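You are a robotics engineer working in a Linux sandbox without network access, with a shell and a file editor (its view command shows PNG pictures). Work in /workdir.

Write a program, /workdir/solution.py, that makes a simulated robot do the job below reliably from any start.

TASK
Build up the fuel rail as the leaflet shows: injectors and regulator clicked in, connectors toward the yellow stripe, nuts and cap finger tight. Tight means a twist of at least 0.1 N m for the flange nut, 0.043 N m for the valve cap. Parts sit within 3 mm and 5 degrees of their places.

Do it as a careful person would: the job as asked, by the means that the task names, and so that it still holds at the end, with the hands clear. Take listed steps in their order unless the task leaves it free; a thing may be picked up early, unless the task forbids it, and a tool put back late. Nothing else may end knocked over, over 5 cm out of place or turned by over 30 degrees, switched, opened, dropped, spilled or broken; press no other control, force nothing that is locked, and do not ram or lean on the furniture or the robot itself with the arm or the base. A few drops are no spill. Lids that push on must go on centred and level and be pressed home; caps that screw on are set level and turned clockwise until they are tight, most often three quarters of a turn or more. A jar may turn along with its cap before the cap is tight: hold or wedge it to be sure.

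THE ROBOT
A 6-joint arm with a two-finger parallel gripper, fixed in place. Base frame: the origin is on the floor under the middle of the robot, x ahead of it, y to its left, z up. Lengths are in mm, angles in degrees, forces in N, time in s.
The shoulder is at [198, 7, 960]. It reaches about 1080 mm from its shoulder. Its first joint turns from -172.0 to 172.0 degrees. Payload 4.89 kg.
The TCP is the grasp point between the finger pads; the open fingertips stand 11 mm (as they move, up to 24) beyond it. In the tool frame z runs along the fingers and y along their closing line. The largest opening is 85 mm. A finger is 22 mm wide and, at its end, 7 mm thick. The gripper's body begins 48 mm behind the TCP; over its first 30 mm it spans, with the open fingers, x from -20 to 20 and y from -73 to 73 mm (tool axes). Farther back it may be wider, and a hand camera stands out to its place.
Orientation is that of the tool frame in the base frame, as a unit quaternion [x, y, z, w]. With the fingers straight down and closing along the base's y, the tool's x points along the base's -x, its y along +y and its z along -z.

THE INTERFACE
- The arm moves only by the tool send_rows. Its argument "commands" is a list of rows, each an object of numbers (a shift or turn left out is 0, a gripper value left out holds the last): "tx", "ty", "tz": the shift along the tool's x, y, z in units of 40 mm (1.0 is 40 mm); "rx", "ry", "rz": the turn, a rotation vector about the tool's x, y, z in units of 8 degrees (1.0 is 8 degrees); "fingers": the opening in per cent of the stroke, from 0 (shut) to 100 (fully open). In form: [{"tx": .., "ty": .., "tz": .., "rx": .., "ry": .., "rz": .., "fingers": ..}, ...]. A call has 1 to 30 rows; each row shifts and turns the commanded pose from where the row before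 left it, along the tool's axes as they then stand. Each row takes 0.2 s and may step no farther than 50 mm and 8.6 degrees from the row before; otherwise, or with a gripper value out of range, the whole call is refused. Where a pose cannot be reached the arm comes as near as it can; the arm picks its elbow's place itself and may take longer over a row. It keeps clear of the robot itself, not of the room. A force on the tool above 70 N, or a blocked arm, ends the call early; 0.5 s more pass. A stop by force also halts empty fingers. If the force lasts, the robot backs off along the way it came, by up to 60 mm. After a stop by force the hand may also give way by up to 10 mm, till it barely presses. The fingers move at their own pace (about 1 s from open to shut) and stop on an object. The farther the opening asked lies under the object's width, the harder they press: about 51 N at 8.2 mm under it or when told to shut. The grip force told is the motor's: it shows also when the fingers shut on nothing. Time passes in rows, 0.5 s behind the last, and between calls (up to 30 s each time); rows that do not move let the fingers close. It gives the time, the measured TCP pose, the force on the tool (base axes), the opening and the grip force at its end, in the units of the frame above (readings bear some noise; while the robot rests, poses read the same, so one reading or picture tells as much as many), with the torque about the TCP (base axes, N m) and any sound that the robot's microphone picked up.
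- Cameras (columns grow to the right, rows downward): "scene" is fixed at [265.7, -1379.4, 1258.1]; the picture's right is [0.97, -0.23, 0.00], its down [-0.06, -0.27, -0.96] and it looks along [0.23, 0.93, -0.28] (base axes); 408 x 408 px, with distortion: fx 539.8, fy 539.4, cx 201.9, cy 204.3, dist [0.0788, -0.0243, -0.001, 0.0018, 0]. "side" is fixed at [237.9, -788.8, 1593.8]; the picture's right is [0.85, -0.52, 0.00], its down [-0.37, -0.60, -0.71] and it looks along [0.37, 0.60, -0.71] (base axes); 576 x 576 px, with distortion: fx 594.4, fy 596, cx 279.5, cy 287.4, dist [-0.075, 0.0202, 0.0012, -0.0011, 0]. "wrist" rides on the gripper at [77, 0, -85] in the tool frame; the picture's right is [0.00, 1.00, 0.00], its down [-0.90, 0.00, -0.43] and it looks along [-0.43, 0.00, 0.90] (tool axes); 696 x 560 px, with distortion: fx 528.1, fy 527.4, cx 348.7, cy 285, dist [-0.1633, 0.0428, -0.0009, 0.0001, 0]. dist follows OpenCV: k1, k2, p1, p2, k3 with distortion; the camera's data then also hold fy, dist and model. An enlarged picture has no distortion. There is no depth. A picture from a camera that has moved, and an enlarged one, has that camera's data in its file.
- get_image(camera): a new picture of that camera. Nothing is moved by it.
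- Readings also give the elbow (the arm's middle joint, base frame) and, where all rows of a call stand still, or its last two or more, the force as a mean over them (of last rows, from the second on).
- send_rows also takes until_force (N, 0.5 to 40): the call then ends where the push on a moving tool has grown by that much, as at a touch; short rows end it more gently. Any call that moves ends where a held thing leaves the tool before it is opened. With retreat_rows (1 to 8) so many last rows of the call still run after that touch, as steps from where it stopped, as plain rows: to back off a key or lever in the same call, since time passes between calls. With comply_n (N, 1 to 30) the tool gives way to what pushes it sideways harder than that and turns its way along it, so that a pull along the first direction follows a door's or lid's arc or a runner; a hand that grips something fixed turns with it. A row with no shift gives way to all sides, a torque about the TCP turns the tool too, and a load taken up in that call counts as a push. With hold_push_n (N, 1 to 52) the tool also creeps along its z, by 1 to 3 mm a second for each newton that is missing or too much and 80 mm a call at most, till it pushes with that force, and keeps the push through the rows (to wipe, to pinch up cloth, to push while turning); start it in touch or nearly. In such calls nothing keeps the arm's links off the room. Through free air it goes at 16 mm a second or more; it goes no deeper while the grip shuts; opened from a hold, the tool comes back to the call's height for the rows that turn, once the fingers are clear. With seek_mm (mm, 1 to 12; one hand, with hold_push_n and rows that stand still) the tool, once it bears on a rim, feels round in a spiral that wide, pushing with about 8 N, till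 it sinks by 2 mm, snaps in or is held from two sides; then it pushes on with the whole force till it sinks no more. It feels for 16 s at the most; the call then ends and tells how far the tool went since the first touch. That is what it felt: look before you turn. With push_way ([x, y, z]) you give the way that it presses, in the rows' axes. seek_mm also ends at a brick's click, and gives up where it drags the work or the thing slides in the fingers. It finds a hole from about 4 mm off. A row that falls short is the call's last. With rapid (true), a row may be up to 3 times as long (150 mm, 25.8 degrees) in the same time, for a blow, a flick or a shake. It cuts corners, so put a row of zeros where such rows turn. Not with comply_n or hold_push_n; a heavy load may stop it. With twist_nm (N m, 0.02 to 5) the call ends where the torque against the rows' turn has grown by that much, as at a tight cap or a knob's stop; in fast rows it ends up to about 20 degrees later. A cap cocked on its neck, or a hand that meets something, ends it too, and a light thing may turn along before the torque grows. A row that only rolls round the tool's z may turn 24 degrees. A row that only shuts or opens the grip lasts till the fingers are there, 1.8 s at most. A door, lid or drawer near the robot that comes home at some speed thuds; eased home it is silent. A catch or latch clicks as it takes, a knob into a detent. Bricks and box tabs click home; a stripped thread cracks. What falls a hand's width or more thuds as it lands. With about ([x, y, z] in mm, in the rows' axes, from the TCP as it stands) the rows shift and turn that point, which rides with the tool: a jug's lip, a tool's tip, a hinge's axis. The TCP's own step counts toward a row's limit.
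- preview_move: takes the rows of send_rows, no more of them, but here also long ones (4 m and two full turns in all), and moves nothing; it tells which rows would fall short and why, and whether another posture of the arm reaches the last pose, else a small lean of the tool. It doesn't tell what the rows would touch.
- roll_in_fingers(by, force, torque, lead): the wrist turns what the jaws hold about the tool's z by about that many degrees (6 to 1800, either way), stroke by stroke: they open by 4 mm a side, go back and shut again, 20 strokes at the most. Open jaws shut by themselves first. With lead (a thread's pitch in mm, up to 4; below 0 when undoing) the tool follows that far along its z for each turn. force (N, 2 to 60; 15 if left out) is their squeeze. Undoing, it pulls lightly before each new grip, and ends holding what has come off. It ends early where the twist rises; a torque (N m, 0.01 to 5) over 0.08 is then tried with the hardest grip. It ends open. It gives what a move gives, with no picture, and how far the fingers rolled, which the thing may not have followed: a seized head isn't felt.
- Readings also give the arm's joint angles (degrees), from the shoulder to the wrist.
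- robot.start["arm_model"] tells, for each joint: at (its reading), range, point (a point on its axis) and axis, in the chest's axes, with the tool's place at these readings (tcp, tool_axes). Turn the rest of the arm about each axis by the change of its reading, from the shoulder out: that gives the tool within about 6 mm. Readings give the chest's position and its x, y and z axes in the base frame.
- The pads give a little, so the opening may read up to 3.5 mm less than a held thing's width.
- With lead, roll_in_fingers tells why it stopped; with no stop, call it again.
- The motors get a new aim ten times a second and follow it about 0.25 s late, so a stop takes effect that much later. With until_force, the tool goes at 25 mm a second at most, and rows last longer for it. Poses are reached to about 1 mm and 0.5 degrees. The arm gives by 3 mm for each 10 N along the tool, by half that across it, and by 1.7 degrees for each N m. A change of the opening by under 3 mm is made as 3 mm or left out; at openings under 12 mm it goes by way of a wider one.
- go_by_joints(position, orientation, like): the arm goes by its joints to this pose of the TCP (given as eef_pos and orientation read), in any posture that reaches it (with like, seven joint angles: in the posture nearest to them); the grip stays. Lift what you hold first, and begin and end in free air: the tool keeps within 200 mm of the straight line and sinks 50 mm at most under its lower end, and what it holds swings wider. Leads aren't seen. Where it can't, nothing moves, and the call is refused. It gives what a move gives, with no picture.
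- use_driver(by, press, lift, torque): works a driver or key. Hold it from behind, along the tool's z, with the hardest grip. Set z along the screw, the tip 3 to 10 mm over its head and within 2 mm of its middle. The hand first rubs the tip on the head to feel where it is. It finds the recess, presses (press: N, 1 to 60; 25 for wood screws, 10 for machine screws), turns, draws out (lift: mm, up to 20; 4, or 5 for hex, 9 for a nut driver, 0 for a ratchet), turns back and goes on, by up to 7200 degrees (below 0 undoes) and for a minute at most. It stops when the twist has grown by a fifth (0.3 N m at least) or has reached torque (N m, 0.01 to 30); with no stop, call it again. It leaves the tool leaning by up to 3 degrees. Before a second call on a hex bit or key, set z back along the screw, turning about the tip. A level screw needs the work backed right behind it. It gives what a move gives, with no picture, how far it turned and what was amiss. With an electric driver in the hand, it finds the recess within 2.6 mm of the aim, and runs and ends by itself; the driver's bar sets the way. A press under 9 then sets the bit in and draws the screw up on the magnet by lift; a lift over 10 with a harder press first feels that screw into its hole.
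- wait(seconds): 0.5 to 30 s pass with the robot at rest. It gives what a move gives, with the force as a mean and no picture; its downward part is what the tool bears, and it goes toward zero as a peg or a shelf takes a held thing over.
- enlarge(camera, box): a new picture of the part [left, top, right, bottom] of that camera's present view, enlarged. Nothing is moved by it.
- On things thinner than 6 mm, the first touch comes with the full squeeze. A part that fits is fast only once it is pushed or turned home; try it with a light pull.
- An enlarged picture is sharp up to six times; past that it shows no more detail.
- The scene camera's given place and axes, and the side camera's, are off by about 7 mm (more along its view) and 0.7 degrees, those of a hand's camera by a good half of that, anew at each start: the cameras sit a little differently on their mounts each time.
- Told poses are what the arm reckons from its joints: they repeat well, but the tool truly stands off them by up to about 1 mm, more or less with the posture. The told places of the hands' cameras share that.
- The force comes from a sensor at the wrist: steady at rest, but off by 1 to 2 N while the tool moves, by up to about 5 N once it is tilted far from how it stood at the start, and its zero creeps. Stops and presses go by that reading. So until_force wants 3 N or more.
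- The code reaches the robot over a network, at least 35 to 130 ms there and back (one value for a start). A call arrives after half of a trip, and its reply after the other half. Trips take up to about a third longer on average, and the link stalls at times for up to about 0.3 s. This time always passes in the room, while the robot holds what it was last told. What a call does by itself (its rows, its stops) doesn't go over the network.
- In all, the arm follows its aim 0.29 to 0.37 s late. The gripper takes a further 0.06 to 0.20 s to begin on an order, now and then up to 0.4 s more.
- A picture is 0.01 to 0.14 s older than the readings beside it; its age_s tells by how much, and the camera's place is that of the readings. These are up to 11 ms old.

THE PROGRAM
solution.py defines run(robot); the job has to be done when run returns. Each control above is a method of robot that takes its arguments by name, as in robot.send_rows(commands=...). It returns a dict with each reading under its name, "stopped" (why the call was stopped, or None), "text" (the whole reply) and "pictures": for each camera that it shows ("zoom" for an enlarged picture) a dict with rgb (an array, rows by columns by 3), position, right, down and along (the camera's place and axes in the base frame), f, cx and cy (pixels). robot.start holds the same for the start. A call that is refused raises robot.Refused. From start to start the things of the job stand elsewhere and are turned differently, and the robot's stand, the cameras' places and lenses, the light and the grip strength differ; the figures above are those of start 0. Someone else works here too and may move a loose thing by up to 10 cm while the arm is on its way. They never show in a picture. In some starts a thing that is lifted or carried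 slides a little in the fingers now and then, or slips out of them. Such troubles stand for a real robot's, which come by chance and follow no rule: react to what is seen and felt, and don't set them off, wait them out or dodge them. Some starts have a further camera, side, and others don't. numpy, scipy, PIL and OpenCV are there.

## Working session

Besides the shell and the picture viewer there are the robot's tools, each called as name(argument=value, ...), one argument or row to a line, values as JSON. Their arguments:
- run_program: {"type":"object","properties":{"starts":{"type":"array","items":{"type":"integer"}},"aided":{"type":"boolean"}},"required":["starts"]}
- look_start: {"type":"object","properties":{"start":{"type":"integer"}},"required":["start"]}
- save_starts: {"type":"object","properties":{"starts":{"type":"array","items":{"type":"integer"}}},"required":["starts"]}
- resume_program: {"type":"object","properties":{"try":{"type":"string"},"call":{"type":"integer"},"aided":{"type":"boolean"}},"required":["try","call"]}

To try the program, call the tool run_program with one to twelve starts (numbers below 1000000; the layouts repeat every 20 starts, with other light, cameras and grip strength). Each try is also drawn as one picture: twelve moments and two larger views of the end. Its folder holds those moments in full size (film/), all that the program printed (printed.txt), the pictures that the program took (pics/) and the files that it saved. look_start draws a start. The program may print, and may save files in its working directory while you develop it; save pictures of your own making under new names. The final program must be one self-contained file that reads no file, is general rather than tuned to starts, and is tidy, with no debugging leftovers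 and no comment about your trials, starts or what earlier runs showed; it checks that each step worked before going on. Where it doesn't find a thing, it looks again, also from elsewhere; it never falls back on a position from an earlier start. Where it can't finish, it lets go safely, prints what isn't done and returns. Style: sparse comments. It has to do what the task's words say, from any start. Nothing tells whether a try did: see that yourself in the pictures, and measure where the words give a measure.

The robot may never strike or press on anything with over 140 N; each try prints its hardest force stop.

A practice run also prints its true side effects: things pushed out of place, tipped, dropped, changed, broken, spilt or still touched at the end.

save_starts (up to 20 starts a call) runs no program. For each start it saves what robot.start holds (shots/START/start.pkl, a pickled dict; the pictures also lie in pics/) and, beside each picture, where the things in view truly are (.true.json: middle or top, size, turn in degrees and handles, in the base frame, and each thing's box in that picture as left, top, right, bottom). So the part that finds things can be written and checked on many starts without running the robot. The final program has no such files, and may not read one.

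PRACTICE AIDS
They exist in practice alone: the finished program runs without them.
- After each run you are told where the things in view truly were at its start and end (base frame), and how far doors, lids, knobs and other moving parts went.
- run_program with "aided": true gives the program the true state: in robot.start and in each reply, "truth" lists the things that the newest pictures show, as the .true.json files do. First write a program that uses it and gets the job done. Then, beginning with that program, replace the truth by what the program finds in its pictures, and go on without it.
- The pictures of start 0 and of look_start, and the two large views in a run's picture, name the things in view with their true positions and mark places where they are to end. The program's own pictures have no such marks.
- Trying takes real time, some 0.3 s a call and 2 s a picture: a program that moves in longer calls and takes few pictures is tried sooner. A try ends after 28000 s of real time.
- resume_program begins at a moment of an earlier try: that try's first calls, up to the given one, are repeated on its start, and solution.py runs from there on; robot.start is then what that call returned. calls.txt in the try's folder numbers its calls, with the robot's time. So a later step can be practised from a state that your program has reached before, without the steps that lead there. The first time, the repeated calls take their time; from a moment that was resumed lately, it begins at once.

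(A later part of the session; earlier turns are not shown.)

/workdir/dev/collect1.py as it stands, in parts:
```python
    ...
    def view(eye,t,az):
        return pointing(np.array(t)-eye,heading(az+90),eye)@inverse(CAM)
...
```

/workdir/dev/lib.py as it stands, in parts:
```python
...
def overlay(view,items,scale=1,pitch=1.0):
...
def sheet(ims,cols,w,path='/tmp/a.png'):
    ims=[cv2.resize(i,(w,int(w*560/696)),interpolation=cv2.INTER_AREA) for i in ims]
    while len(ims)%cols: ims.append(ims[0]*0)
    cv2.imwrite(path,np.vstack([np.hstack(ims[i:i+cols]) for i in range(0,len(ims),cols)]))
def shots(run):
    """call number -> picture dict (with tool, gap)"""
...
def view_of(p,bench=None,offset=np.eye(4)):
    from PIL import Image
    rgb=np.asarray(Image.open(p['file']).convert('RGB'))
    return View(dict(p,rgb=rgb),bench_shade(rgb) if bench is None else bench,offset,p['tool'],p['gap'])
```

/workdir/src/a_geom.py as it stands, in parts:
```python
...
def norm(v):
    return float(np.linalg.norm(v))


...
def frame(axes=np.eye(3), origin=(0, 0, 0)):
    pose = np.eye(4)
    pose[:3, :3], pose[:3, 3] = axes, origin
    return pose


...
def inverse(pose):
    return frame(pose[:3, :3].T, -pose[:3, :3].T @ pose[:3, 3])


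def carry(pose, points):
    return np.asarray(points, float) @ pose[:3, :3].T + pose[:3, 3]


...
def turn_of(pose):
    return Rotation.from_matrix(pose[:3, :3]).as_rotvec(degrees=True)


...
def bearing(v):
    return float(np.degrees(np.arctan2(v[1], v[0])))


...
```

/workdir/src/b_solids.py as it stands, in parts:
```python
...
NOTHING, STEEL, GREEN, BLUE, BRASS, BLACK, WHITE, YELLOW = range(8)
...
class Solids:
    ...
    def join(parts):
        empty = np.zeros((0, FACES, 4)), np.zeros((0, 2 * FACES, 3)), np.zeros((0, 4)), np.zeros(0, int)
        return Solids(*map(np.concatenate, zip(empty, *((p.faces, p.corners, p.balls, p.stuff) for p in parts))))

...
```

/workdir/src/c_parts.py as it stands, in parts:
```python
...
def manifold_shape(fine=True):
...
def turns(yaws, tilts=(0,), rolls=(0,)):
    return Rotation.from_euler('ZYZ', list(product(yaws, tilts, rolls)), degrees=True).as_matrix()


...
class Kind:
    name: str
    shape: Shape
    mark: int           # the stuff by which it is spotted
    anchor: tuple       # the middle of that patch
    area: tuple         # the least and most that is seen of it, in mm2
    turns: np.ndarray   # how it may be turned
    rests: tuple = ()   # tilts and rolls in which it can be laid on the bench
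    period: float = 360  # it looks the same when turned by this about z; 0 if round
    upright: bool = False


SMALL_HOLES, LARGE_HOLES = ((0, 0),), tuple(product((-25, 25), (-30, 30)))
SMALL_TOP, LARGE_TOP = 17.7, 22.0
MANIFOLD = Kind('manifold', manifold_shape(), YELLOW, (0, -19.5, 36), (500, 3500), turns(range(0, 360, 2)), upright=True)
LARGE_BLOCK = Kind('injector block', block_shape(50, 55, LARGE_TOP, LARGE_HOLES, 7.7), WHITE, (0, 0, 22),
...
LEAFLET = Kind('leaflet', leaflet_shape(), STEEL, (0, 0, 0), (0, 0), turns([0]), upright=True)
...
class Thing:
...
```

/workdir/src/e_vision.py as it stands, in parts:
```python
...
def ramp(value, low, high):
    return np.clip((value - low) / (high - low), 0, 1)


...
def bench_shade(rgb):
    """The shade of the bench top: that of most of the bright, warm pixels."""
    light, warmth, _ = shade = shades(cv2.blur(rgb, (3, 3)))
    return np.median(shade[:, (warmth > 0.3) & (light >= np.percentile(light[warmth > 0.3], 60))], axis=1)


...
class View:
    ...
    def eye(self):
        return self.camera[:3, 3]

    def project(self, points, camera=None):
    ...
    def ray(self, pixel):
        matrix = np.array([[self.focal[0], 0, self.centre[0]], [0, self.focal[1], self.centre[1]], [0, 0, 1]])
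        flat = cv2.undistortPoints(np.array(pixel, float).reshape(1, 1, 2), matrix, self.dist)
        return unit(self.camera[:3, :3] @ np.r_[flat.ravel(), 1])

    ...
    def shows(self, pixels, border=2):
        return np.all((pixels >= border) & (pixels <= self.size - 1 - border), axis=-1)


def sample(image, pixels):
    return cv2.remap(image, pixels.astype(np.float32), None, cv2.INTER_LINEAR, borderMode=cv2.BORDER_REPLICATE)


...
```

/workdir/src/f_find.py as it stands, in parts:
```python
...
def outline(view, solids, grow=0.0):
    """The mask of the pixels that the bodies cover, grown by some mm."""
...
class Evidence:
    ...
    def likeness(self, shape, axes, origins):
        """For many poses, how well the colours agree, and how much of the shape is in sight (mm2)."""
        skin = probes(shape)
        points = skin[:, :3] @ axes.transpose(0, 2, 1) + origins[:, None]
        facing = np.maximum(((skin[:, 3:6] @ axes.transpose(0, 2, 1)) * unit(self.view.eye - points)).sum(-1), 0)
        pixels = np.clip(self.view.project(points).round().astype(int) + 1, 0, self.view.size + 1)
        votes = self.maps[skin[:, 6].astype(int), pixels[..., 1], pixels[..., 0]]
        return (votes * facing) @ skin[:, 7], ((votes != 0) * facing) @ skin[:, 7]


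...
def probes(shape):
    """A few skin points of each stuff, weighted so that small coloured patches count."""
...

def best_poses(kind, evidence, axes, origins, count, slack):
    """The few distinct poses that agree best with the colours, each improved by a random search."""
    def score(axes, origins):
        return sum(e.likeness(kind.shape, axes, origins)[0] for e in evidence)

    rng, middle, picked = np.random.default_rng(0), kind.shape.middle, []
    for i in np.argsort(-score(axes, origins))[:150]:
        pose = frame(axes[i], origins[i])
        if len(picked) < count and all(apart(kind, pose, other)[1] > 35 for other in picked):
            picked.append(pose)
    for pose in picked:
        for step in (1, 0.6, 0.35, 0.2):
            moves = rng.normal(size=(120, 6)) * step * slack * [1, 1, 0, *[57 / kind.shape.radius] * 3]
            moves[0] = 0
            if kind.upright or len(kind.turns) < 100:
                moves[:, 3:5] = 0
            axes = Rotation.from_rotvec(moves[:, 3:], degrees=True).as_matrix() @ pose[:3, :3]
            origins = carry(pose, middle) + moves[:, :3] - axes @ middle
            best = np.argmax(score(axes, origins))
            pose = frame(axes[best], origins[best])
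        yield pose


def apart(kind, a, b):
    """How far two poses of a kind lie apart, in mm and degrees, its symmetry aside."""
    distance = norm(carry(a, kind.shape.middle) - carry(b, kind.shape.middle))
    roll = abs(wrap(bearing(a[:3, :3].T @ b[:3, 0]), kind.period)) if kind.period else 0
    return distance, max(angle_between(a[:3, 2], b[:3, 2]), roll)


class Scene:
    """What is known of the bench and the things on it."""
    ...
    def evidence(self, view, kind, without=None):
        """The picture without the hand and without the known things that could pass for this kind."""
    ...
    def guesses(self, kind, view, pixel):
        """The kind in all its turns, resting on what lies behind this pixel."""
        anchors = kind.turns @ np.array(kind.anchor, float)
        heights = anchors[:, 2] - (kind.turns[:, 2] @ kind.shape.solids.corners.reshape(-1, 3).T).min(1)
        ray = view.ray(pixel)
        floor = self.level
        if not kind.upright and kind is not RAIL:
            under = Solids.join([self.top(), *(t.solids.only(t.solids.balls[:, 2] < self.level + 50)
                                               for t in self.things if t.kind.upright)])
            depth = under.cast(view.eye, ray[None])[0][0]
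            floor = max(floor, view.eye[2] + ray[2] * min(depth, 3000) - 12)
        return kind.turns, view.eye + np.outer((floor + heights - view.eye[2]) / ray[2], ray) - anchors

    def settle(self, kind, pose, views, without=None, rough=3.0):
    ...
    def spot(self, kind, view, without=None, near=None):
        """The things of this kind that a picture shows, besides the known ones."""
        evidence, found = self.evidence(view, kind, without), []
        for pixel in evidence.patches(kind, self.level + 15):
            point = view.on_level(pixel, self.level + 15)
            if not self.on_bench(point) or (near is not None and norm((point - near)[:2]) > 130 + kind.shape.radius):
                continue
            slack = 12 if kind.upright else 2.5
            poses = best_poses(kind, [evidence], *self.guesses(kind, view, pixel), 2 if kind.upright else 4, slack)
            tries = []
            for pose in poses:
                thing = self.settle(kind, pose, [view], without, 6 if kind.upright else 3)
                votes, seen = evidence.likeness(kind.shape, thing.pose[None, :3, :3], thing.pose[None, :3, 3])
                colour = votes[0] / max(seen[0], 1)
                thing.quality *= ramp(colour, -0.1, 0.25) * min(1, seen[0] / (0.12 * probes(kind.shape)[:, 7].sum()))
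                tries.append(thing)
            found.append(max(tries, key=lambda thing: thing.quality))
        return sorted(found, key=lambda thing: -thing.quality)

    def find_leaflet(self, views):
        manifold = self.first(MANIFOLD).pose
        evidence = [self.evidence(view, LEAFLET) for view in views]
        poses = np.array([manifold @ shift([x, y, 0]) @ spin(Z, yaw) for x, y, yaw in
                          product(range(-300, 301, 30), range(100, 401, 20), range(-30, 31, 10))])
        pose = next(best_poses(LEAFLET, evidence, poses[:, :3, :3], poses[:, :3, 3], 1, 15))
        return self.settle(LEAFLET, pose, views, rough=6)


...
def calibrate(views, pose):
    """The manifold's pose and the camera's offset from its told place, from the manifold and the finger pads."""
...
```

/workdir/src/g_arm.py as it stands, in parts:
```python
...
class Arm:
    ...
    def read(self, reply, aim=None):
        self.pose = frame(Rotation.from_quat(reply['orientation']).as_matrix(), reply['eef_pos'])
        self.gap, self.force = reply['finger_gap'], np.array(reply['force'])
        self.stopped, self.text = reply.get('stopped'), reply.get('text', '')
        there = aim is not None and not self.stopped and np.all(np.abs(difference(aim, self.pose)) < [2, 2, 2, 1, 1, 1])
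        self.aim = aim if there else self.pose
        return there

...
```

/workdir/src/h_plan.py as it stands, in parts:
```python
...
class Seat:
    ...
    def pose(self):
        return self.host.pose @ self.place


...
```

run_program(
  starts=[1,2,3,5,6,7,10,12,13,16,17,19],
  aided=true,
)

```text
start 1: the program ran to its end; ended at 38 s after 42 calls; force stops 0; side effects: none; picture: runs/010_start1/film.png
truly, at the start (base frame, mm): fuel rail middle [728.0, 297.0, 763.0], turned 95.0 degrees; green injector middle [505.0, 216.0, 749.0], turned -135.0 degrees; green injector middle [742.0, 63.0, 749.0], turned -79.0 degrees; green injector middle [554.0, 420.0, 749.0], turned 81.0 degrees; green injector middle [464.0, 23.0, 749.0], turned 119.0 degrees; flange nut middle [518.0, -69.0, 745.0], turned 114.0 degrees; flange nut middle [438.0, -104.0, 745.0], turned 69.0 degrees; pressure regulator middle [765.0, -246.0, 758.0], turned 79.0 degrees; valve cap middle [726.0, -385.0, 748.0], turned 62.0 degrees
truly, at the end (base frame, mm): fuel rail middle [728.0, 297.0, 763.0], turned 95.0 degrees; green injector middle [505.0, 216.0, 749.0], turned -135.0 degrees; green injector middle [742.0, 63.0, 749.0], turned -79.0 degrees; green injector middle [554.0, 420.0, 749.0], turned 81.0 degrees; green injector middle [464.0, 23.0, 749.0], turned 119.0 degrees; flange nut middle [518.0, -69.0, 745.0], turned 114.0 degrees; flange nut middle [438.0, -104.0, 745.0], turned 69.0 degrees; pressure regulator middle [765.0, -246.0, 758.0], turned 79.0 degrees; valve cap middle [726.0, -385.0, 748.0], turned 62.0 degrees

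start 2: the program ran to its end; ended at 23 s after 26 calls; force stops 0; side effects: none; picture: runs/010_start2/film.png
truly, at the start (base frame, mm): fuel rail middle [395.0, 161.0, 763.0], turned 106.0 degrees; green injector middle [654.0, 153.0, 749.0], turned 169.0 degrees; green injector middle [644.0, -26.0, 753.0], turned 8.0 degrees; green injector middle [695.0, 251.0, 749.0], turned 29.0 degrees; green injector middle [567.0, 117.0, 749.0], turned -156.0 degrees; flange nut middle [475.0, -349.0, 745.0], turned -14.0 degrees; flange nut middle [778.0, -371.0, 745.0], turned 159.0 degrees; pressure regulator middle [688.0, -283.0, 758.0], turned -7.0 degrees; valve cap middle [706.0, -531.0, 748.0], turned 4.0 degrees
truly, at the end (base frame, mm): fuel rail middle [395.0, 161.0, 763.0], turned 106.0 degrees; green injector middle [654.0, 153.0, 749.0], turned 169.0 degrees; green injector middle [644.0, -26.0, 753.0], turned 8.0 degrees; green injector middle [695.0, 251.0, 749.0], turned 29.0 degrees; green injector middle [567.0, 117.0, 749.0], turned -156.0 degrees; flange nut middle [475.0, -349.0, 745.0], turned -14.0 degrees; flange nut middle [778.0, -371.0, 745.0], turned 159.0 degrees; pressure regulator middle [688.0, -283.0, 758.0], turned -7.0 degrees; valve cap middle [706.0, -531.0, 748.0], turned 4.0 degrees

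start 3: the program ran to its end; ended at 40 s after 36 calls; force stops 0; side effects: none; picture: runs/010_start3/film.png
truly, at the start (base frame, mm): fuel rail middle [558.0, -255.0, 763.0], turned -37.0 degrees; green injector middle [590.0, -68.0, 749.0], turned -36.0 degrees; green injector middle [563.0, -422.0, 749.0], turned 77.0 degrees; green injector middle [706.0, -116.0, 750.0], turned 58.0 degrees; green injector middle [504.0, -525.0, 749.0], turned 149.0 degrees; flange nut middle [43.0, -713.0, 745.0], turned -18.0 degrees; flange nut middle [142.0, -654.0, 745.0], turned 34.0 degrees; pressure regulator middle [368.0, -346.0, 759.0], turned 138.0 degrees; valve cap middle [317.0, -398.0, 748.0], turned 30.0 degrees
truly, at the end (base frame, mm): fuel rail middle [558.0, -255.0, 763.0], turned -37.0 degrees; green injector middle [590.0, -68.0, 749.0], turned -36.0 degrees; green injector middle [563.0, -422.0, 749.0], turned 77.0 degrees; green injector middle [706.0, -116.0, 750.0], turned 58.0 degrees; green injector middle [504.0, -525.0, 749.0], turned 149.0 degrees; flange nut middle [43.0, -713.0, 745.0], turned -18.0 degrees; flange nut middle [142.0, -654.0, 745.0], turned 34.0 degrees; pressure regulator middle [368.0, -346.0, 759.0], turned 138.0 degrees; valve cap middle [317.0, -398.0, 748.0], turned 30.0 degrees

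start 5: the program ran to its end; ended at 22 s after 27 calls; force stops 0; side effects: none; picture: runs/010_start5/film.png
truly, at the start (base frame, mm): fuel rail middle [439.0, 28.0, 763.0], turned -115.0 degrees; green injector middle [660.0, 352.0, 749.0], turned -10.0 degrees; green injector middle [671.0, 131.0, 749.0], turned 136.0 degrees; green injector middle [584.0, 57.0, 755.0], turned 90.0 degrees; green injector middle [632.0, 265.0, 749.0], turned 127.0 degrees; flange nut middle [533.0, -357.0, 745.0], turned 1.0 degrees; flange nut middle [712.0, -212.0, 745.0], turned -172.0 degrees; pressure regulator middle [694.0, -117.0, 758.0], turned -27.0 degrees; valve cap middle [508.0, -483.0, 748.0], turned -134.0 degrees; leaflet middle [864.0, -230.0, 873.0], turned -84.0 degrees
truly, at the end (base frame, mm): fuel rail middle [439.0, 28.0, 763.0], turned -115.0 degrees; green injector middle [660.0, 352.0, 749.0], turned -10.0 degrees; green injector middle [671.0, 131.0, 749.0], turned 136.0 degrees; green injector middle [584.0, 57.0, 755.0], turned 90.0 degrees; green injector middle [632.0, 265.0, 749.0], turned 127.0 degrees; flange nut middle [533.0, -357.0, 745.0], turned 1.0 degrees; flange nut middle [712.0, -212.0, 745.0], turned -172.0 degrees; pressure regulator middle [694.0, -117.0, 758.0], turned -27.0 degrees; valve cap middle [508.0, -483.0, 748.0], turned -134.0 degrees

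start 6: the program ran to its end; ended at 39 s after 33 calls; force stops 0; side effects: none; picture: runs/010_start6/film.png
truly, at the start (base frame, mm): fuel rail middle [594.0, 272.0, 763.0], turned -1.0 degrees; green injector middle [692.0, 194.0, 749.0], turned -42.0 degrees; green injector middle [527.0, -94.0, 749.0], turned 153.0 degrees; green injector middle [625.0, 9.0, 756.0], turned 108.0 degrees; green injector middle [544.0, 22.0, 753.0], turned 137.0 degrees; flange nut middle [475.0, -177.0, 745.0], turned -69.0 degrees; flange nut middle [597.0, -520.0, 745.0], turned -46.0 degrees; pressure regulator middle [686.0, -325.0, 761.0], turned 9.0 degrees; valve cap middle [468.0, -491.0, 748.0], turned -179.0 degrees
truly, at the end (base frame, mm): fuel rail middle [594.0, 272.0, 763.0], turned -1.0 degrees; green injector middle [692.0, 194.0, 749.0], turned -42.0 degrees; green injector middle [527.0, -94.0, 749.0], turned 153.0 degrees; green injector middle [625.0, 9.0, 756.0], turned 108.0 degrees; green injector middle [544.0, 22.0, 753.0], turned 137.0 degrees; flange nut middle [475.0, -177.0, 745.0], turned -69.0 degrees; flange nut middle [597.0, -520.0, 745.0], turned -46.0 degrees; pressure regulator middle [686.0, -325.0, 761.0], turned 9.0 degrees; valve cap middle [468.0, -491.0, 748.0], turned -179.0 degrees

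start 7: the program ran to its end; ended at 24 s after 26 calls; force stops 0; side effects: none; picture: runs/010_start7/film.png
truly, at the start (base frame, mm): fuel rail middle [715.0, 322.0, 763.0], turned -2.0 degrees; green injector middle [625.0, 574.0, 749.0], turned 85.0 degrees; green injector middle [772.0, 226.0, 749.0], turned 90.0 degrees; green injector middle [717.0, 536.0, 749.0], turned 104.0 degrees; green injector middle [736.0, 139.0, 754.0], turned -30.0 degrees; flange nut middle [501.0, 15.0, 745.0], turned -105.0 degrees; flange nut middle [752.0, -262.0, 745.0], turned -169.0 degrees; pressure regulator middle [793.0, 59.0, 758.0], turned -163.0 degrees; valve cap middle [614.0, -181.0, 748.0], turned -159.0 degrees
truly, at the end (base frame, mm): fuel rail middle [715.0, 322.0, 763.0], turned -2.0 degrees; green injector middle [625.0, 574.0, 749.0], turned 85.0 degrees; green injector middle [772.0, 226.0, 749.0], turned 90.0 degrees; green injector middle [717.0, 536.0, 749.0], turned 104.0 degrees; green injector middle [736.0, 139.0, 754.0], turned -30.0 degrees; flange nut middle [501.0, 15.0, 745.0], turned -105.0 degrees; flange nut middle [752.0, -262.0, 745.0], turned -169.0 degrees; pressure regulator middle [793.0, 59.0, 758.0], turned -163.0 degrees; valve cap middle [614.0, -181.0, 748.0], turned -159.0 degrees

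start 10: the program ran to its end; ended at 23 s after 26 calls; force stops 0; side effects: none; picture: runs/010_start10/film.png
truly, at the start (base frame, mm): fuel rail middle [413.0, 87.0, 763.0], turned 87.0 degrees; green injector middle [654.0, 250.0, 749.0], turned -177.0 degrees; green injector middle [523.0, 405.0, 749.0], turned -29.0 degrees; green injector middle [679.0, 49.0, 749.0], turned 150.0 degrees; green injector middle [490.0, -8.0, 755.0], turned -156.0 degrees; flange nut middle [700.0, -210.0, 745.0], turned -173.0 degrees; flange nut middle [554.0, -287.0, 745.0], turned 119.0 degrees; pressure regulator middle [420.0, -189.0, 758.0], turned 125.0 degrees; valve cap middle [448.0, -265.0, 748.0], turned -142.0 degrees; leaflet middle [846.0, -55.0, 873.0], turned -87.0 degrees
truly, at the end (base frame, mm): fuel rail middle [413.0, 87.0, 763.0], turned 87.0 degrees; green injector middle [654.0, 250.0, 749.0], turned -177.0 degrees; green injector middle [523.0, 405.0, 749.0], turned -29.0 degrees; green injector middle [679.0, 49.0, 749.0], turned 150.0 degrees; green injector middle [490.0, -8.0, 755.0], turned -156.0 degrees; flange nut middle [700.0, -210.0, 745.0], turned -173.0 degrees; flange nut middle [554.0, -287.0, 745.0], turned 119.0 degrees; pressure regulator middle [420.0, -189.0, 758.0], turned 125.0 degrees; valve cap middle [448.0, -265.0, 748.0], turned -142.0 degrees

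start 12: the program ran to its end; ended at 23 s after 25 calls; force stops 0; side effects: none; picture: runs/010_start12/film.png
truly, at the start (base frame, mm): fuel rail middle [757.0, 81.0, 763.0], turned -1.0 degrees; green injector middle [978.0, 161.0, 749.0], turned -127.0 degrees; green injector middle [727.0, 278.0, 749.0], turned 66.0 degrees; green injector middle [937.0, 254.0, 749.0], turned 31.0 degrees; green injector middle [882.0, 1.0, 749.0], turned 83.0 degrees; flange nut middle [855.0, -151.0, 745.0], turned -154.0 degrees; flange nut middle [731.0, -409.0, 745.0], turned 36.0 degrees; pressure regulator middle [756.0, -472.0, 758.0], turned -30.0 degrees; valve cap middle [699.0, -567.0, 748.0], turned -89.0 degrees
truly, at the end (base frame, mm): fuel rail middle [757.0, 81.0, 763.0], turned -1.0 degrees; green injector middle [978.0, 161.0, 749.0], turned -127.0 degrees; green injector middle [727.0, 278.0, 749.0], turned 66.0 degrees; green injector middle [937.0, 254.0, 749.0], turned 31.0 degrees; green injector middle [882.0, 1.0, 749.0], turned 83.0 degrees; flange nut middle [855.0, -151.0, 745.0], turned -154.0 degrees; flange nut middle [731.0, -409.0, 745.0], turned 36.0 degrees; pressure regulator middle [756.0, -472.0, 758.0], turned -30.0 degrees; valve cap middle [699.0, -567.0, 748.0], turned -89.0 degrees

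start 13: the program ran to its end; ended at 110 s after 73 calls; force stops 0; side effects: none; picture: runs/010_start13/film.png
truly, at the start (base frame, mm): fuel rail middle [643.0, 28.0, 763.0], turned 1.0 degrees; green injector middle [609.0, -82.0, 757.0], turned -12.0 degrees; green injector middle [508.0, -60.0, 749.0], turned 178.0 degrees; green injector middle [770.0, -80.0, 749.0], turned -142.0 degrees; green injector middle [876.0, 107.0, 749.0], turned -165.0 degrees; flange nut middle [804.0, -483.0, 745.0], turned -101.0 degrees; flange nut middle [605.0, -526.0, 745.0], turned -161.0 degrees; pressure regulator middle [768.0, -282.0, 758.0], turned -107.0 degrees; valve cap middle [846.0, -519.0, 748.0], turned 88.0 degrees
truly, at the end (base frame, mm): fuel rail middle [643.0, 28.0, 763.0], turned 1.0 degrees; green injector middle [609.0, -82.0, 757.0], turned -12.0 degrees; green injector middle [508.0, -60.0, 749.0], turned 178.0 degrees; green injector middle [770.0, -80.0, 749.0], turned -142.0 degrees; green injector middle [876.0, 107.0, 749.0], turned -165.0 degrees; flange nut middle [804.0, -483.0, 745.0], turned -101.0 degrees; flange nut middle [605.0, -526.0, 745.0], turned -161.0 degrees; pressure regulator middle [768.0, -282.0, 758.0], turned -107.0 degrees; valve cap middle [846.0, -519.0, 748.0], turned 88.0 degrees

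start 16: the program ran to its end; ended at 23 s after 28 calls; force stops 0; side effects: none; picture: runs/010_start16/film.png
truly, at the start (base frame, mm): fuel rail middle [773.0, 377.0, 763.0], turned 10.0 degrees; green injector middle [602.0, 577.0, 749.0], turned 40.0 degrees; green injector middle [824.0, 239.0, 749.0], turned -146.0 degrees; green injector middle [646.0, 278.0, 757.0], turned 134.0 degrees; green injector middle [683.0, 196.0, 781.0], turned 75.0 degrees; flange nut middle [695.0, -227.0, 745.0], turned -34.0 degrees; flange nut middle [582.0, 75.0, 745.0], turned 150.0 degrees; pressure regulator middle [632.0, -55.0, 758.0], turned -12.0 degrees; valve cap middle [876.0, -212.0, 748.0], turned 60.0 degrees
truly, at the end (base frame, mm): fuel rail middle [773.0, 377.0, 763.0], turned 10.0 degrees; green injector middle [602.0, 577.0, 749.0], turned 40.0 degrees; green injector middle [824.0, 239.0, 749.0], turned -146.0 degrees; green injector middle [646.0, 278.0, 757.0], turned 134.0 degrees; green injector middle [683.0, 196.0, 781.0], turned 75.0 degrees; flange nut middle [695.0, -227.0, 745.0], turned -34.0 degrees; flange nut middle [582.0, 75.0, 745.0], turned 150.0 degrees; pressure regulator middle [632.0, -55.0, 758.0], turned -12.0 degrees; valve cap middle [876.0, -212.0, 748.0], turned 60.0 degrees

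start 17: the program ran to its end; ended at 23 s after 27 calls; force stops 0; side effects: none; picture: runs/010_start17/film.png
truly, at the start (base frame, mm): fuel rail middle [897.0, 33.0, 763.0], turned -178.0 degrees; green injector middle [834.0, -87.0, 752.0], turned -2.0 degrees; green injector middle [686.0, -148.0, 754.0], turned 154.0 degrees; green injector middle [880.0, 113.0, 749.0], turned -22.0 degrees; green injector middle [917.0, -181.0, 749.0], turned 43.0 degrees; flange nut middle [933.0, -354.0, 745.0], turned 12.0 degrees; flange nut middle [675.0, -601.0, 745.0], turned -152.0 degrees; pressure regulator middle [660.0, -302.0, 758.0], turned 41.0 degrees; valve cap middle [870.0, -489.0, 748.0], turned 88.0 degrees
truly, at the end (base frame, mm): fuel rail middle [897.0, 33.0, 763.0], turned -178.0 degrees; green injector middle [834.0, -87.0, 752.0], turned -2.0 degrees; green injector middle [686.0, -148.0, 754.0], turned 154.0 degrees; green injector middle [880.0, 113.0, 749.0], turned -22.0 degrees; green injector middle [917.0, -181.0, 749.0], turned 43.0 degrees; flange nut middle [933.0, -354.0, 745.0], turned 12.0 degrees; flange nut middle [675.0, -601.0, 745.0], turned -152.0 degrees; pressure regulator middle [660.0, -302.0, 758.0], turned 41.0 degrees; valve cap middle [870.0, -489.0, 748.0], turned 88.0 degrees

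start 19: the program crashed; ended at 108 s after 46 calls; force stops 0; side effects: none; picture: runs/010_start19/film.png
truly, at the start (base frame, mm): fuel rail middle [840.0, -6.0, 763.0], turned 95.0 degrees; green injector middle [750.0, 216.0, 749.0], turned 25.0 degrees; green injector middle [725.0, 376.0, 750.0], turned 130.0 degrees; green injector middle [707.0, 110.0, 753.0], turned 92.0 degrees; green injector middle [634.0, -18.0, 752.0], turned 165.0 degrees; flange nut middle [613.0, -424.0, 745.0], turned -91.0 degrees; flange nut middle [851.0, -258.0, 745.0], turned -23.0 degrees; pressure regulator middle [771.0, -265.0, 758.0], turned 105.0 degrees; valve cap middle [599.0, -173.0, 748.0], turned -136.0 degrees
truly, at the end (base frame, mm): fuel rail middle [840.0, -6.0, 763.0], turned 95.0 degrees; green injector middle [750.0, 216.0, 749.0], turned 25.0 degrees; green injector middle [725.0, 376.0, 750.0], turned 130.0 degrees; green injector middle [707.0, 110.0, 753.0], turned 92.0 degrees; green injector middle [634.0, -18.0, 752.0], turned 165.0 degrees; flange nut middle [613.0, -424.0, 745.0], turned -91.0 degrees; flange nut middle [851.0, -258.0, 745.0], turned -23.0 degrees; pressure regulator middle [771.0, -265.0, 758.0], turned 105.0 degrees; valve cap middle [599.0, -173.0, 748.0], turned -136.0 degrees
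Traceback (most recent call last):
  File "solution.py", line 1252, in run
    views = w.find_manifold(); sc = w.scene; M = sc.first(MANIFOLD)
  File "solution.py", line 1222, in find_manifold
    raise Trouble('the manifold is not to be seen')
<run_path>.Trouble: the manifold is not to be seen
```

```bash
cd /workdir; cat > /tmp/m.py <<'E'
exec(open('/workdir/dev/lib.py').read())
ims=[]
for s in (1,3,6,13,19):
    S=shots(f'010_start{s}'); ns=[n for n in S if not S[n]['zoom']][:2]
    for n in ns:
        p=S[n]; from PIL import Image; rgb=np.asarray(Image.open(p['file']).convert('RGB')); bench=bench_shade(rgb)
        v=view_of(p,bench); sc=Scene(); f=sc.spot(MANIFOLD,v)
        print(s,n,bench,[(round(t.quality,2),t.pose[:3,3].round(),round(bearing(t.pose[:3,0]),1)) for t in f])
        if n==ns[0]: ims.append(overlay(v,[(t.kind.shape,t.pose) for t in f[:1]],pitch=6))
sheet(ims,3,520)
E
python3 /tmp/m.py
```

```text
1 2 [ 5.2   0.53 -0.2 ] [(np.float64(0.22), array([608.,  28., 740.]), -90.1)]
1 4 [ 5.17  0.55 -0.2 ] [(np.float64(0.14), array([609.,  65., 740.]), -90.0)]
3 2 [ 4.99  0.44 -0.12] [(np.float64(0.22), array([ 440., -420.,  740.]), -135.0)]
3 4 [ 4.89  0.46 -0.12] [(np.float64(0.25), array([ 452., -409.,  740.]), -135.0)]
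6 2 [ 5.02  0.55 -0.16] [(np.float64(0.42), array([ 614., -144.,  740.]), -90.1)]
6 4 [ 5.08  0.55 -0.17] [(np.float64(0.31), array([ 614., -139.,  740.]), -90.1)]
13 2 [ 4.98  0.62 -0.22] [(np.float64(0.15), array([ 660., -159.,  740.]), -89.9)]
13 4 [ 4.94  0.57 -0.21] [(np.float64(0.34), array([ 655., -159.,  740.]), -89.8)]
19 2 [ 5.21  0.54 -0.18] [(np.float64(0.0), array([ 454., -396.,  740.]), 100.1)]
19 4 [ 5.35  0.46 -0.11] [(np.float64(0.01), array([ 445., -444.,  740.]), 94.1)]
```

View /tmp/a.png

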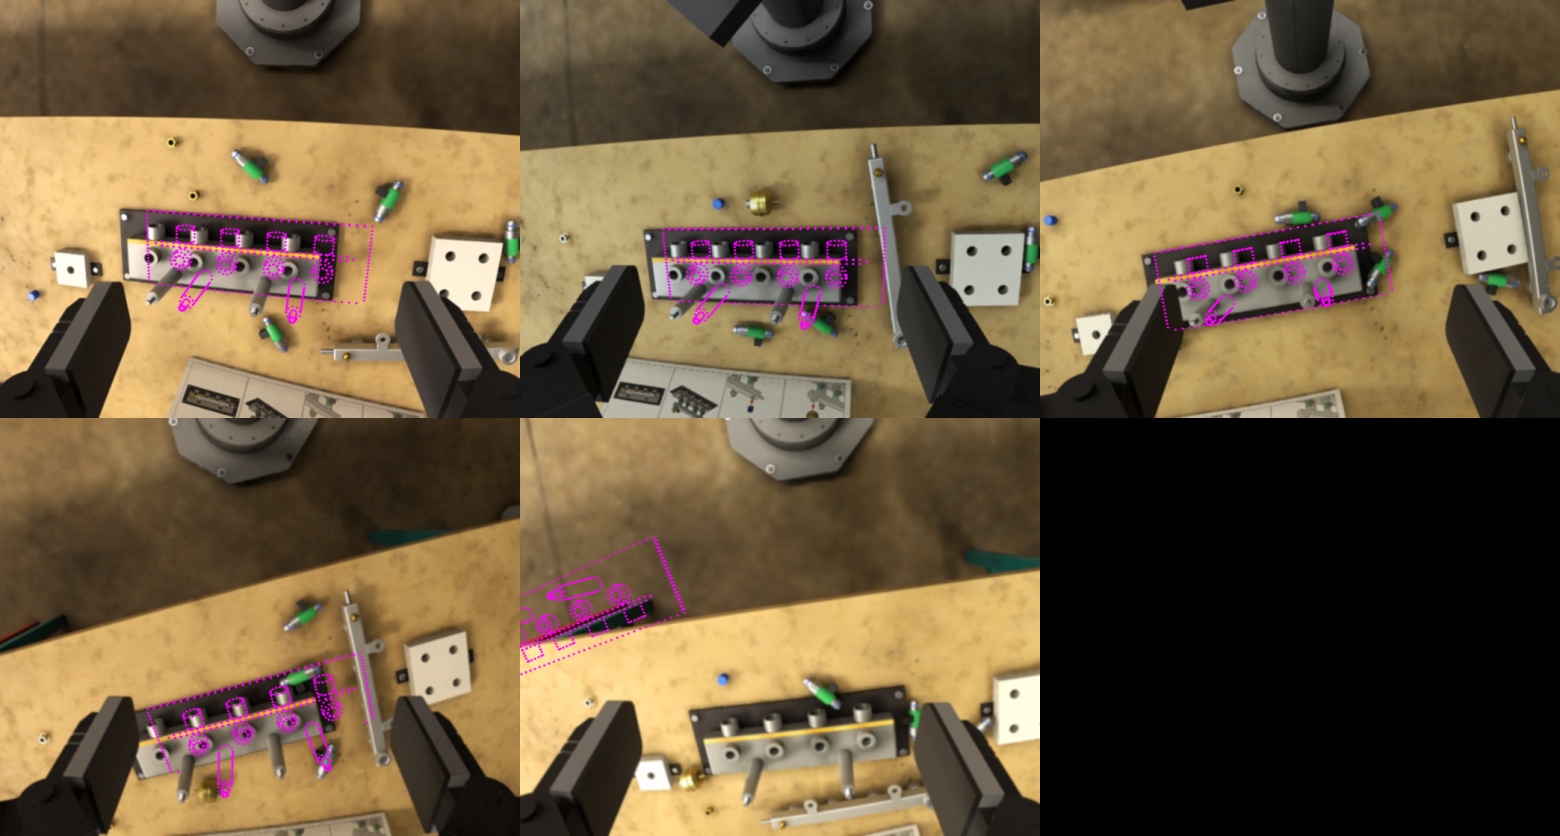

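```bash
cd /workdir && python3 - <<'E'
p='src/f_find.py'; s=open(p).read()
a=s.index('def best_poses'); b=s.index('def apart')
s=s[:a]+'''def best_poses(kind, evidence, axes, origins, count):
    """The few distinct poses that agree best with the colours, each improved axis by axis."""
    def score(axes, origins):
        return sum(e.likeness(kind.shape, axes, origins)[0] for e in evidence)

    middle, radius, picked = kind.shape.middle, kind.shape.radius, []
    for i in np.argsort(-score(axes, origins))[:400]:
        pose = frame(axes[i], origins[i])
        if len(picked) < count and all(apart(kind, pose, other)[1] > 30 for other in picked):
            picked.append(pose)
    for pose in picked:
        for size, move in product((1, 0.6, 0.3, 0.12), (0, 1, 5) if kind.upright else range(6)):
            steps = size * np.array([0, *np.linspace(-1, 1, 12)])[:, None] * pose[:3, move % 3]
            turned = Rotation.from_rotvec(steps * (15 if move > 2 else 0), degrees=True).as_matrix()
            axes = turned @ pose[:3, :3]
            origins = carry(pose, middle) + steps * [1, 1, 0] * (0 if move > 2 else 0.4 * radius) - axes @ middle
            best = np.argmax(score(axes, origins))
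            pose = frame(axes[best], origins[best])
        yield pose


'''+s[b:]
s=s.replace("""            slack = 12 if kind.upright else 2.5
            poses = best_poses(kind, [evidence], *self.guesses(kind, view, pixel), 2 if kind.upright else 4, slack)""",
"""            poses = best_poses(kind, [evidence], *self.guesses(kind, view, pixel), 2 if kind.upright else 4)""")
s=s.replace("poses[:, :3, 3], 1, 15))","poses[:, :3, 3], 1))")
open(p,'w').write(s)
p='src/c_parts.py'; s=open(p).read()
s=s.replace("Kind('manifold', manifold_shape(), YELLOW, (0, -19.5, 36), (500, 3500), turns(range(0, 360, 2)), upright=True)","Kind('manifold', manifold_shape(), BLACK, (0, 0, 8), (7000, 50000), turns(range(0, 360, 4)), upright=True)")
open(p,'w').write(s)
E
cat > /tmp/m.py <<'E'
import time
exec(open('/workdir/dev/lib.py').read())
from PIL import Image
for r in ['009_start0','009_start4']+[f'010_start{s}' for s in (1,2,3,5,6,7,10,12,13,16,17,19)]:
    S=shots(r); ns=[n for n in S if not S[n]['zoom']][:1]
    for n in ns:
        t0=time.time(); p=S[n]; v=view_of(p); sc=Scene(); f=sc.spot(MANIFOLD,v)
        print(r,n,[(round(float(t.quality),2),t.pose[:3,3].round().tolist(),round(bearing(t.pose[:3,0]),1)) for t in f[:2]],round(time.time()-t0,1))
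E
python3 /tmp/m.py
```

```text
009_start0 2 [(0.35, [613.0, -163.0, 740.0], -90.7)] 0.2
009_start4 2 [(0.06, [761.0, -102.0, 740.0], 89.1), (0.04, [285.0, -10.0, 740.0], 174.1)] 0.3
010_start1 2 [(0.65, [609.0, -20.0, 740.0], -90.1)] 0.2
010_start2 2 [(0.09, [552.0, -115.0, 740.0], -80.6)] 0.2
010_start3 2 [(0.1, [407.0, -438.0, 740.0], -128.7)] 0.2
010_start5 2 [(0.64, [561.0, -125.0, 740.0], -90.2), (0.0, [571.0, 547.0, 740.0], 20.8)] 0.2
010_start6 2 [(0.03, [639.0, -150.0, 740.0], -70.2)] 0.2
010_start7 2 [(0.5, [661.0, 78.0, 740.0], -89.8)] 0.2
010_start10 2 [(0.5, [561.0, -74.0, 740.0], -90.1)] 0.2
010_start12 2 [(0.09, [745.0, -170.0, 740.0], -84.3)] 0.2
010_start13 2 [(0.07, [678.0, -220.0, 740.0], -99.9)] 0.2
010_start16 2 [(0.05, [722.0, 42.0, 740.0], -76.5)] 0.2
010_start17 2 [(0.08, [755.0, -225.0, 740.0], -80.0)] 0.2
010_start19 2 [(0.43, [711.0, -72.0, 740.0], -90.6)] 0.2
```

```bash
cd /workdir && python3 - <<'E'
p='src/f_find.py'; s=open(p).read()
s=s.replace("""        return kind.turns, view.eye + np.outer((floor + heights - view.eye[2]) / ray[2], ray) - anchors
""","""        origins = view.eye + np.outer((floor + heights - view.eye[2]) / ray[2], ray) - anchors
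        offsets = np.array(list(product(*kind.leeway, [0])), float)
        return (np.repeat(kind.turns, len(offsets), axis=0),
                (origins[:, None] + offsets @ kind.turns.transpose(0, 2, 1)).reshape(-1, 3))
""")
open(p,'w').write(s)
p='src/c_parts.py'; s=open(p).read()
s=s.replace("    upright: bool = False\n","    upright: bool = False\n    leeway: tuple = ((0,), (0,))  # how far the patch's middle may lie off the anchor, along x and y\n")
s=s.replace("turns(range(0, 360, 4)), upright=True)","turns(range(0, 360, 4)), upright=True,\n                leeway=(range(-100, 101, 25), range(-60, 61, 12)))")
open(p,'w').write(s)
E
python3 /tmp/m.py
```

```text
009_start0 2 [(0.33, [614.0, -163.0, 740.0], -90.6)] 0.8
009_start4 2 [(0.57, [760.0, -122.0, 740.0], -90.1), (0.03, [353.0, 19.0, 740.0], -6.8)] 1.0
010_start1 2 [(0.66, [609.0, -20.0, 740.0], -90.1)] 0.6
010_start2 2 [(0.67, [559.0, -115.0, 740.0], -89.8)] 0.6
010_start3 2 [(0.52, [412.0, -448.0, 740.0], -134.9)] 0.5
010_start5 2 [(0.64, [561.0, -125.0, 740.0], -90.2), (0.41, [511.0, 531.0, 740.0], 179.7)] 1.0
010_start6 2 [(0.72, [614.0, -166.0, 740.0], -90.1)] 0.5
010_start7 2 [(0.5, [661.0, 78.0, 740.0], -89.8)] 0.5
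010_start10 2 [(0.5, [561.0, -74.0, 740.0], -90.1)] 0.5
010_start12 2 [(0.55, [759.0, -173.0, 740.0], -90.3)] 0.6
010_start13 2 [(0.32, [660.0, -218.0, 740.0], -89.9)] 0.5
010_start16 2 [(0.57, [710.0, 127.0, 740.0], -89.8)] 0.5
010_start17 2 [(0.56, [765.0, -224.0, 740.0], -89.7)] 0.5
010_start19 2 [(0.42, [712.0, -72.0, 740.0], -90.6)] 0.6
```

```bash
cd /workdir && python3 - <<'E'
p='src/f_find.py'; s=open(p).read()
s=s.replace('''"""For many poses, how well the colours agree, and how much of the shape is in sight (mm2)."""''','''"""For many poses, how well the colours agree, how much of the shape is in sight, and how much could be."""''')
s=s.replace("return (votes * facing) @ skin[:, 7], ((votes != 0) * facing) @ skin[:, 7]","return (votes * facing) @ skin[:, 7], ((votes != 0) * facing) @ skin[:, 7], facing @ skin[:, 7]")
s=s.replace("""                votes, seen = evidence.likeness(kind.shape, thing.pose[None, :3, :3], thing.pose[None, :3, 3])
                colour = votes[0] / max(seen[0], 1)
                thing.quality *= ramp(colour, -0.1, 0.25) * min(1, seen[0] / (0.12 * probes(kind.shape)[:, 7].sum()))
""","""                votes, seen, whole = np.ravel(evidence.likeness(kind.shape, thing.pose[None, :3, :3], thing.pose[None, :3, 3]))
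                thing.quality *= ramp(votes / max(seen, 1), -0.1, 0.25) * ramp(seen / whole, 0.3, 0.75)
""")
open(p,'w').write(s)
E
cat > dev/data.py <<'E'
exec(open('/workdir/dev/lib.py').read())
import os,time
RUNS={0:'009_start0',4:'009_start4',**{s:f'010_start{s}' for s in (1,2,3,5,6,7,10,12,13,16,17,19)}}
def truth(s):
    T=[]
    for cam in ('scene','side'):
        f=f'/workdir/shots/{s}/pics/000_{cam}.true.json'
        if os.path.exists(f): T+=json.load(open(f))['things']
    for p in shots(RUNS[s]).values(): T+=p['truth'] or []
    out=[]
    for t in T:
        if not any(o['name']==t['name'] and norm(np.subtract(o['centre'],t['centre']))<3 for o in out): out.append(t)
    return out
def load(s):
    """scene with manifold, full views, zoom pictures, bench, offset"""
    S=shots(RUNS[s]); full=[p for p in S.values() if not p['zoom']]; full=full[-6:] if s!=19 else full[:4]
    bench=bench_shade(np.asarray(__import__('PIL.Image').Image.open(full[1]['file']).convert('RGB')))
    V=[view_of(p,bench) for p in full]; f=f'/tmp/cal{s}.pkl'
    if not os.path.exists(f):
        m=max((t for v in V[:3] for t in Scene().spot(MANIFOLD,v)),key=lambda t:t.quality); man,off=calibrate(V[:3],m.pose); pickle.dump((man.pose,man.quality,off),open(f,'wb'))
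    pose,q,off=pickle.load(open(f,'rb'))
    for v in V: v.camera=v.told@off
    sc=Scene(); sc.things.append(Thing(MANIFOLD,pose,q)); sc.level=pose[2,3]
    return sc,V,[p for p in S.values() if p['zoom']],bench,off
E
cat > /tmp/l.py <<'E'
exec(open('/workdir/dev/data.py').read())
ims=[]
for s in RUNS:
    sc,V,Zs,bench,off=load(s); M=sc.things[0]; t0=time.time()
    lf=sc.find_leaflet(V[:3]); L=inverse(M.pose)@lf.pose
    tl=[t for t in truth(s) if t['name']=='leaflet']
    print(s,round(M.quality,2),M.pose[:3,3],'leaf',round(lf.quality,2),L[:2,3].round(),round(turn_of(L)[2]),round(time.time()-t0,1),[(carry(inverse(lf.pose),t['centre']).round(),round(t['yaw']-bearing(lf.pose[:3,0]))) for t in tl])
    P=np.array([carry(inverse(M.pose),t['centre']) for t in truth(s) if t['name']!='leaflet']); print('     parts',P.min(0)[:2].round(),P.max(0)[:2].round(),len(P))
    ims.append(overlay(V[1],[(LEAFLET.shape,lf.pose)],pitch=4))
sheet(ims,5,360)
E
python3 /tmp/l.py
```

```text
0 0.67 [ 610.56 -170.88  739.24] leaf 0.61 [-77. 238.] 7 0.3 []
     parts [-399. -112.] [308. 202.] 9
4 0.69 [ 758.58 -119.91  737.98] leaf 0.71 [ 89. 239.] -1 0.3 [(array([  1.,  95., 135.]), 0)]
     parts [-468. -169.] [357. 215.] 9
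1 0.76 [610.16 -19.87 738.93] leaf 0.55 [-147.  233.] -10 0.3 []
     parts [-440. -172.] [365. 155.] 9
2 0.72 [ 560.32 -120.08  739.18] leaf 0.57 [ 11. 241.] 12 0.3 []
     parts [-371. -165.] [411. 217.] 9
3 0.74 [ 418.88 -445.55  739.29] leaf 0.64 [ 44. 195.] -2 0.3 [(array([  2.,  93., 134.]), -1)]
     parts [-436. -145.] [455. 116.] 9
5 0.71 [ 560.42 -120.38  738.72] leaf 0.14 [107. 207.] 3 0.3 [(array([  9.,  96., 134.]), 3)]
     parts [-472. -121.] [363. 152.] 9
6 0.7 [ 609.84 -169.5   738.49] leaf 0.04 [ 25. 201.] -33 0.3 [(array([ 23., 133., 135.]), 35)]
     parts [-441. -141.] [351.  82.] 9
7 0.73 [659.57  79.14 738.49] leaf 0.24 [-72. 242.] -6 0.3 []
     parts [-495. -159.] [341. 133.] 9
10 0.72 [559.83 -70.51 738.44] leaf 0.13 [-33. 200.] -3 0.3 [(array([ 13.,  86., 135.]), 6)]
     parts [-476. -147.] [216. 140.] 9
12 0.63 [ 759.71 -170.04  738.26] leaf 0.64 [-10. 213.] -9 0.4 [(array([ -0.,  94., 135.]), 0)]
     parts [-448.  -61.] [397. 218.] 9
13 0.68 [ 659.27 -219.82  737.76] leaf 0.28 [-25. 237.] -8 0.3 [(array([  2.,  92., 135.]), -2)]
     parts [-327. -151.] [306. 217.] 9
16 0.68 [710.26 129.81 737.19] leaf 0.13 [ 63. 301.] 8 0.3 [(array([ 15.,  48., 136.]), -15)]
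     parts [-447. -128.] [357. 167.] 9
17 0.76 [ 759.75 -220.56  739.04] leaf 0.4 [ 29. 235.] 8 0.3 [(array([  2.,  93., 134.]), -1)]
     parts [-333. -100.] [380. 173.] 9
19 0.46 [710.82 -71.27 738.36] leaf 0.0 [-210.  220.] -31 0.3 []
     parts [-447. -111.] [353. 141.] 9
```

View /tmp/a.png

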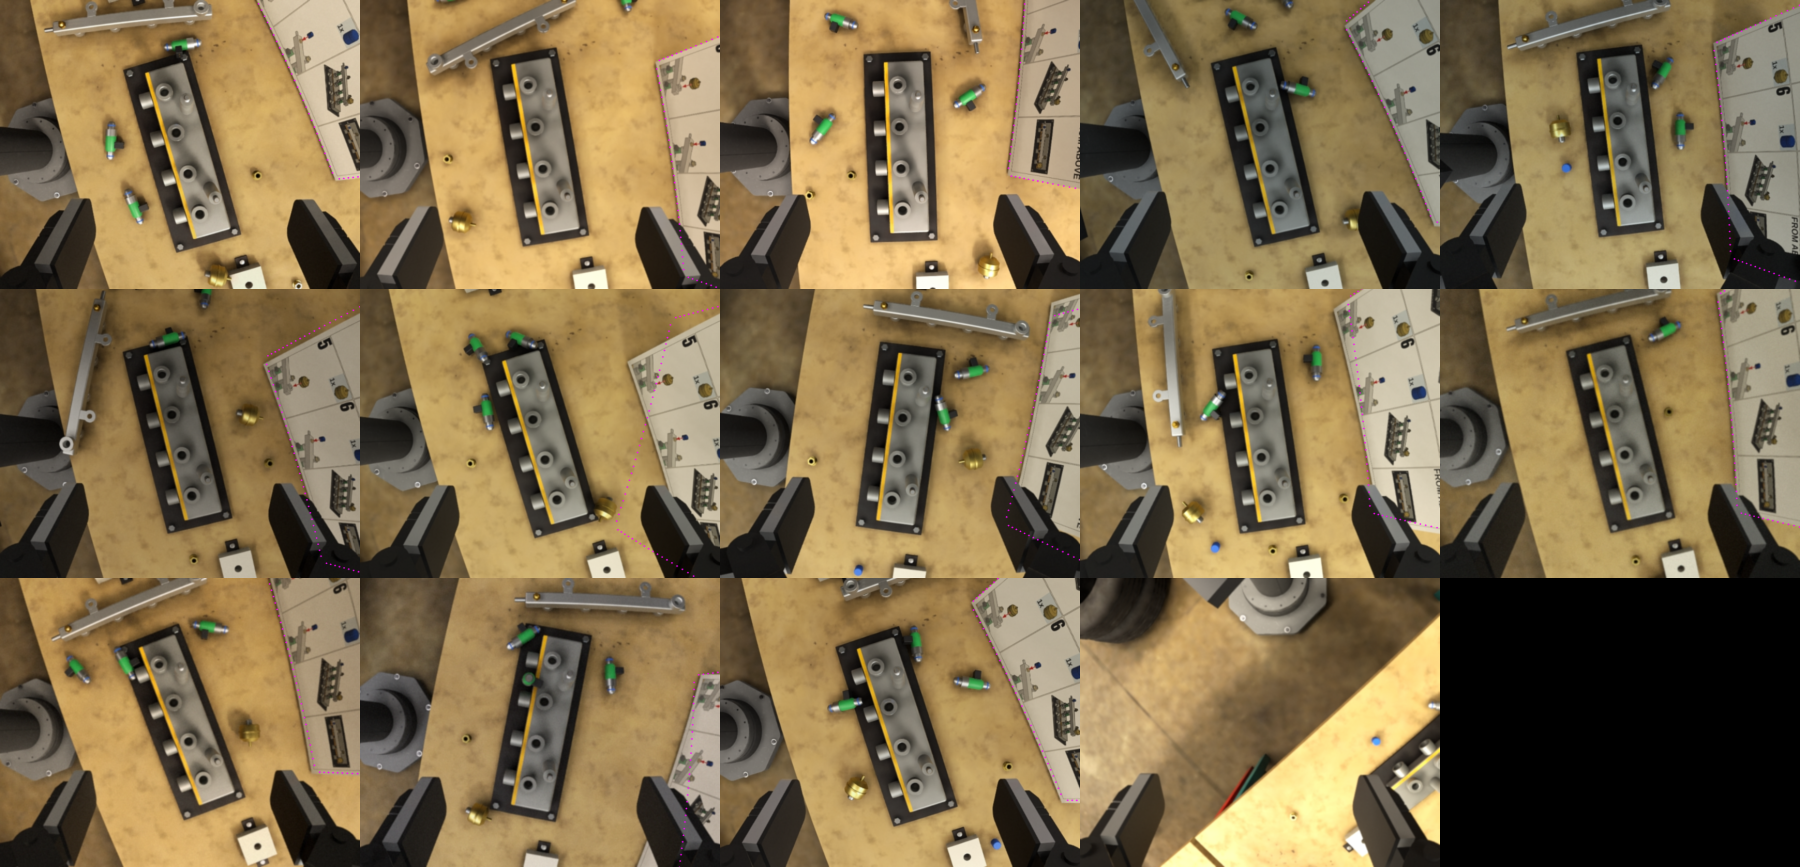

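```bash
cd /workdir && cat > /tmp/e.py <<'E'
exec(open('/workdir/dev/data.py').read())
from PIL import Image
for s in (0,7,17):
    S=shots(RUNS[s]); print(s,' '.join(('z' if p['zoom'] else 'F')+'%.2f/%.2f'%tuple(bench_shade(np.asarray(Image.open(p['file']).convert('RGB')))[:2]) for p in S.values()))
# top-down mosaics
ims=[]
for s in RUNS:
    if s==19: continue
    sc,V,Zs,bench,off=load(s); M=sc.things[0].pose
    xs,ys=np.meshgrid(np.arange(-800,800,2.7),np.arange(520,-300,-2.7)); P=carry(M,np.stack([xs,ys,0*xs],-1))
    out=np.zeros(xs.shape+(3,),np.float32); best=np.full(xs.shape,1e9)
    for v in V:
        u=v.project(P); hand=outline(v,v.hand,2); ui=np.clip(u.astype(int),0,v.size-1)
        loc=(P-v.eye)@v.camera[:3,:3]; ok=v.shows(u)&~hand[ui[...,1],ui[...,0]]&(np.linalg.norm(loc[...,:2],axis=-1)<1.1*loc[...,2]); d=np.linalg.norm(P-v.eye,axis=-1); k=ok&(d<best)
        out[k]=sample(v.rgb,u)[k]; best[k]=d[k]
    im=out[...,::-1].astype(np.uint8).copy()
    cv2.rectangle(im,(int(300/2.7),int((520-220)/2.7)),(int(1260/2.7),int((520+175)/2.7)),(255,0,255),1); cv2.putText(im,str(s),(5,20),0,0.7,(255,255,255),2)
    ims.append(im)
ims=ims[:12]
cv2.imwrite('/tmp/a.png',np.vstack([np.hstack(ims[i:i+3]) for i in range(0,12,3)]))
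E
python3 /tmp/e.py
```

```text
0 F5.04/0.59 F5.03/0.57 F5.09/0.56 F5.16/0.53 F5.19/0.53 z4.94/0.62 z4.95/0.62 z4.80/0.63 z5.04/0.61 z4.85/0.63 z4.99/0.61 F5.14/0.56 z4.56/0.66 z4.85/0.62 z5.01/0.57 F4.98/0.61 z4.75/0.65 z4.74/0.62 z4.48/0.67 z4.71/0.65 z4.34/0.68
7 F4.97/0.53 F4.94/0.54 F5.02/0.52 F5.00/0.51 F4.96/0.51 z4.91/0.57 z4.88/0.56 z4.83/0.56 F5.01/0.52 z4.74/0.56 z4.59/0.59 z4.71/0.59 z4.72/0.59 F4.86/0.55 z4.68/0.56 z4.53/0.56 z4.75/0.57 z4.77/0.56 z4.76/0.55
17 F4.96/0.54 F4.98/0.55 F5.03/0.54 F5.14/0.51 F5.16/0.51 z4.93/0.58 z4.93/0.59 z5.01/0.55 z4.94/0.58 F5.13/0.52 z4.92/0.57 z4.82/0.59 z4.62/0.61 z4.65/0.61 z4.87/0.59 z4.74/0.63 F4.91/0.56 z4.83/0.59 z4.76/0.58 z4.56/0.60
```

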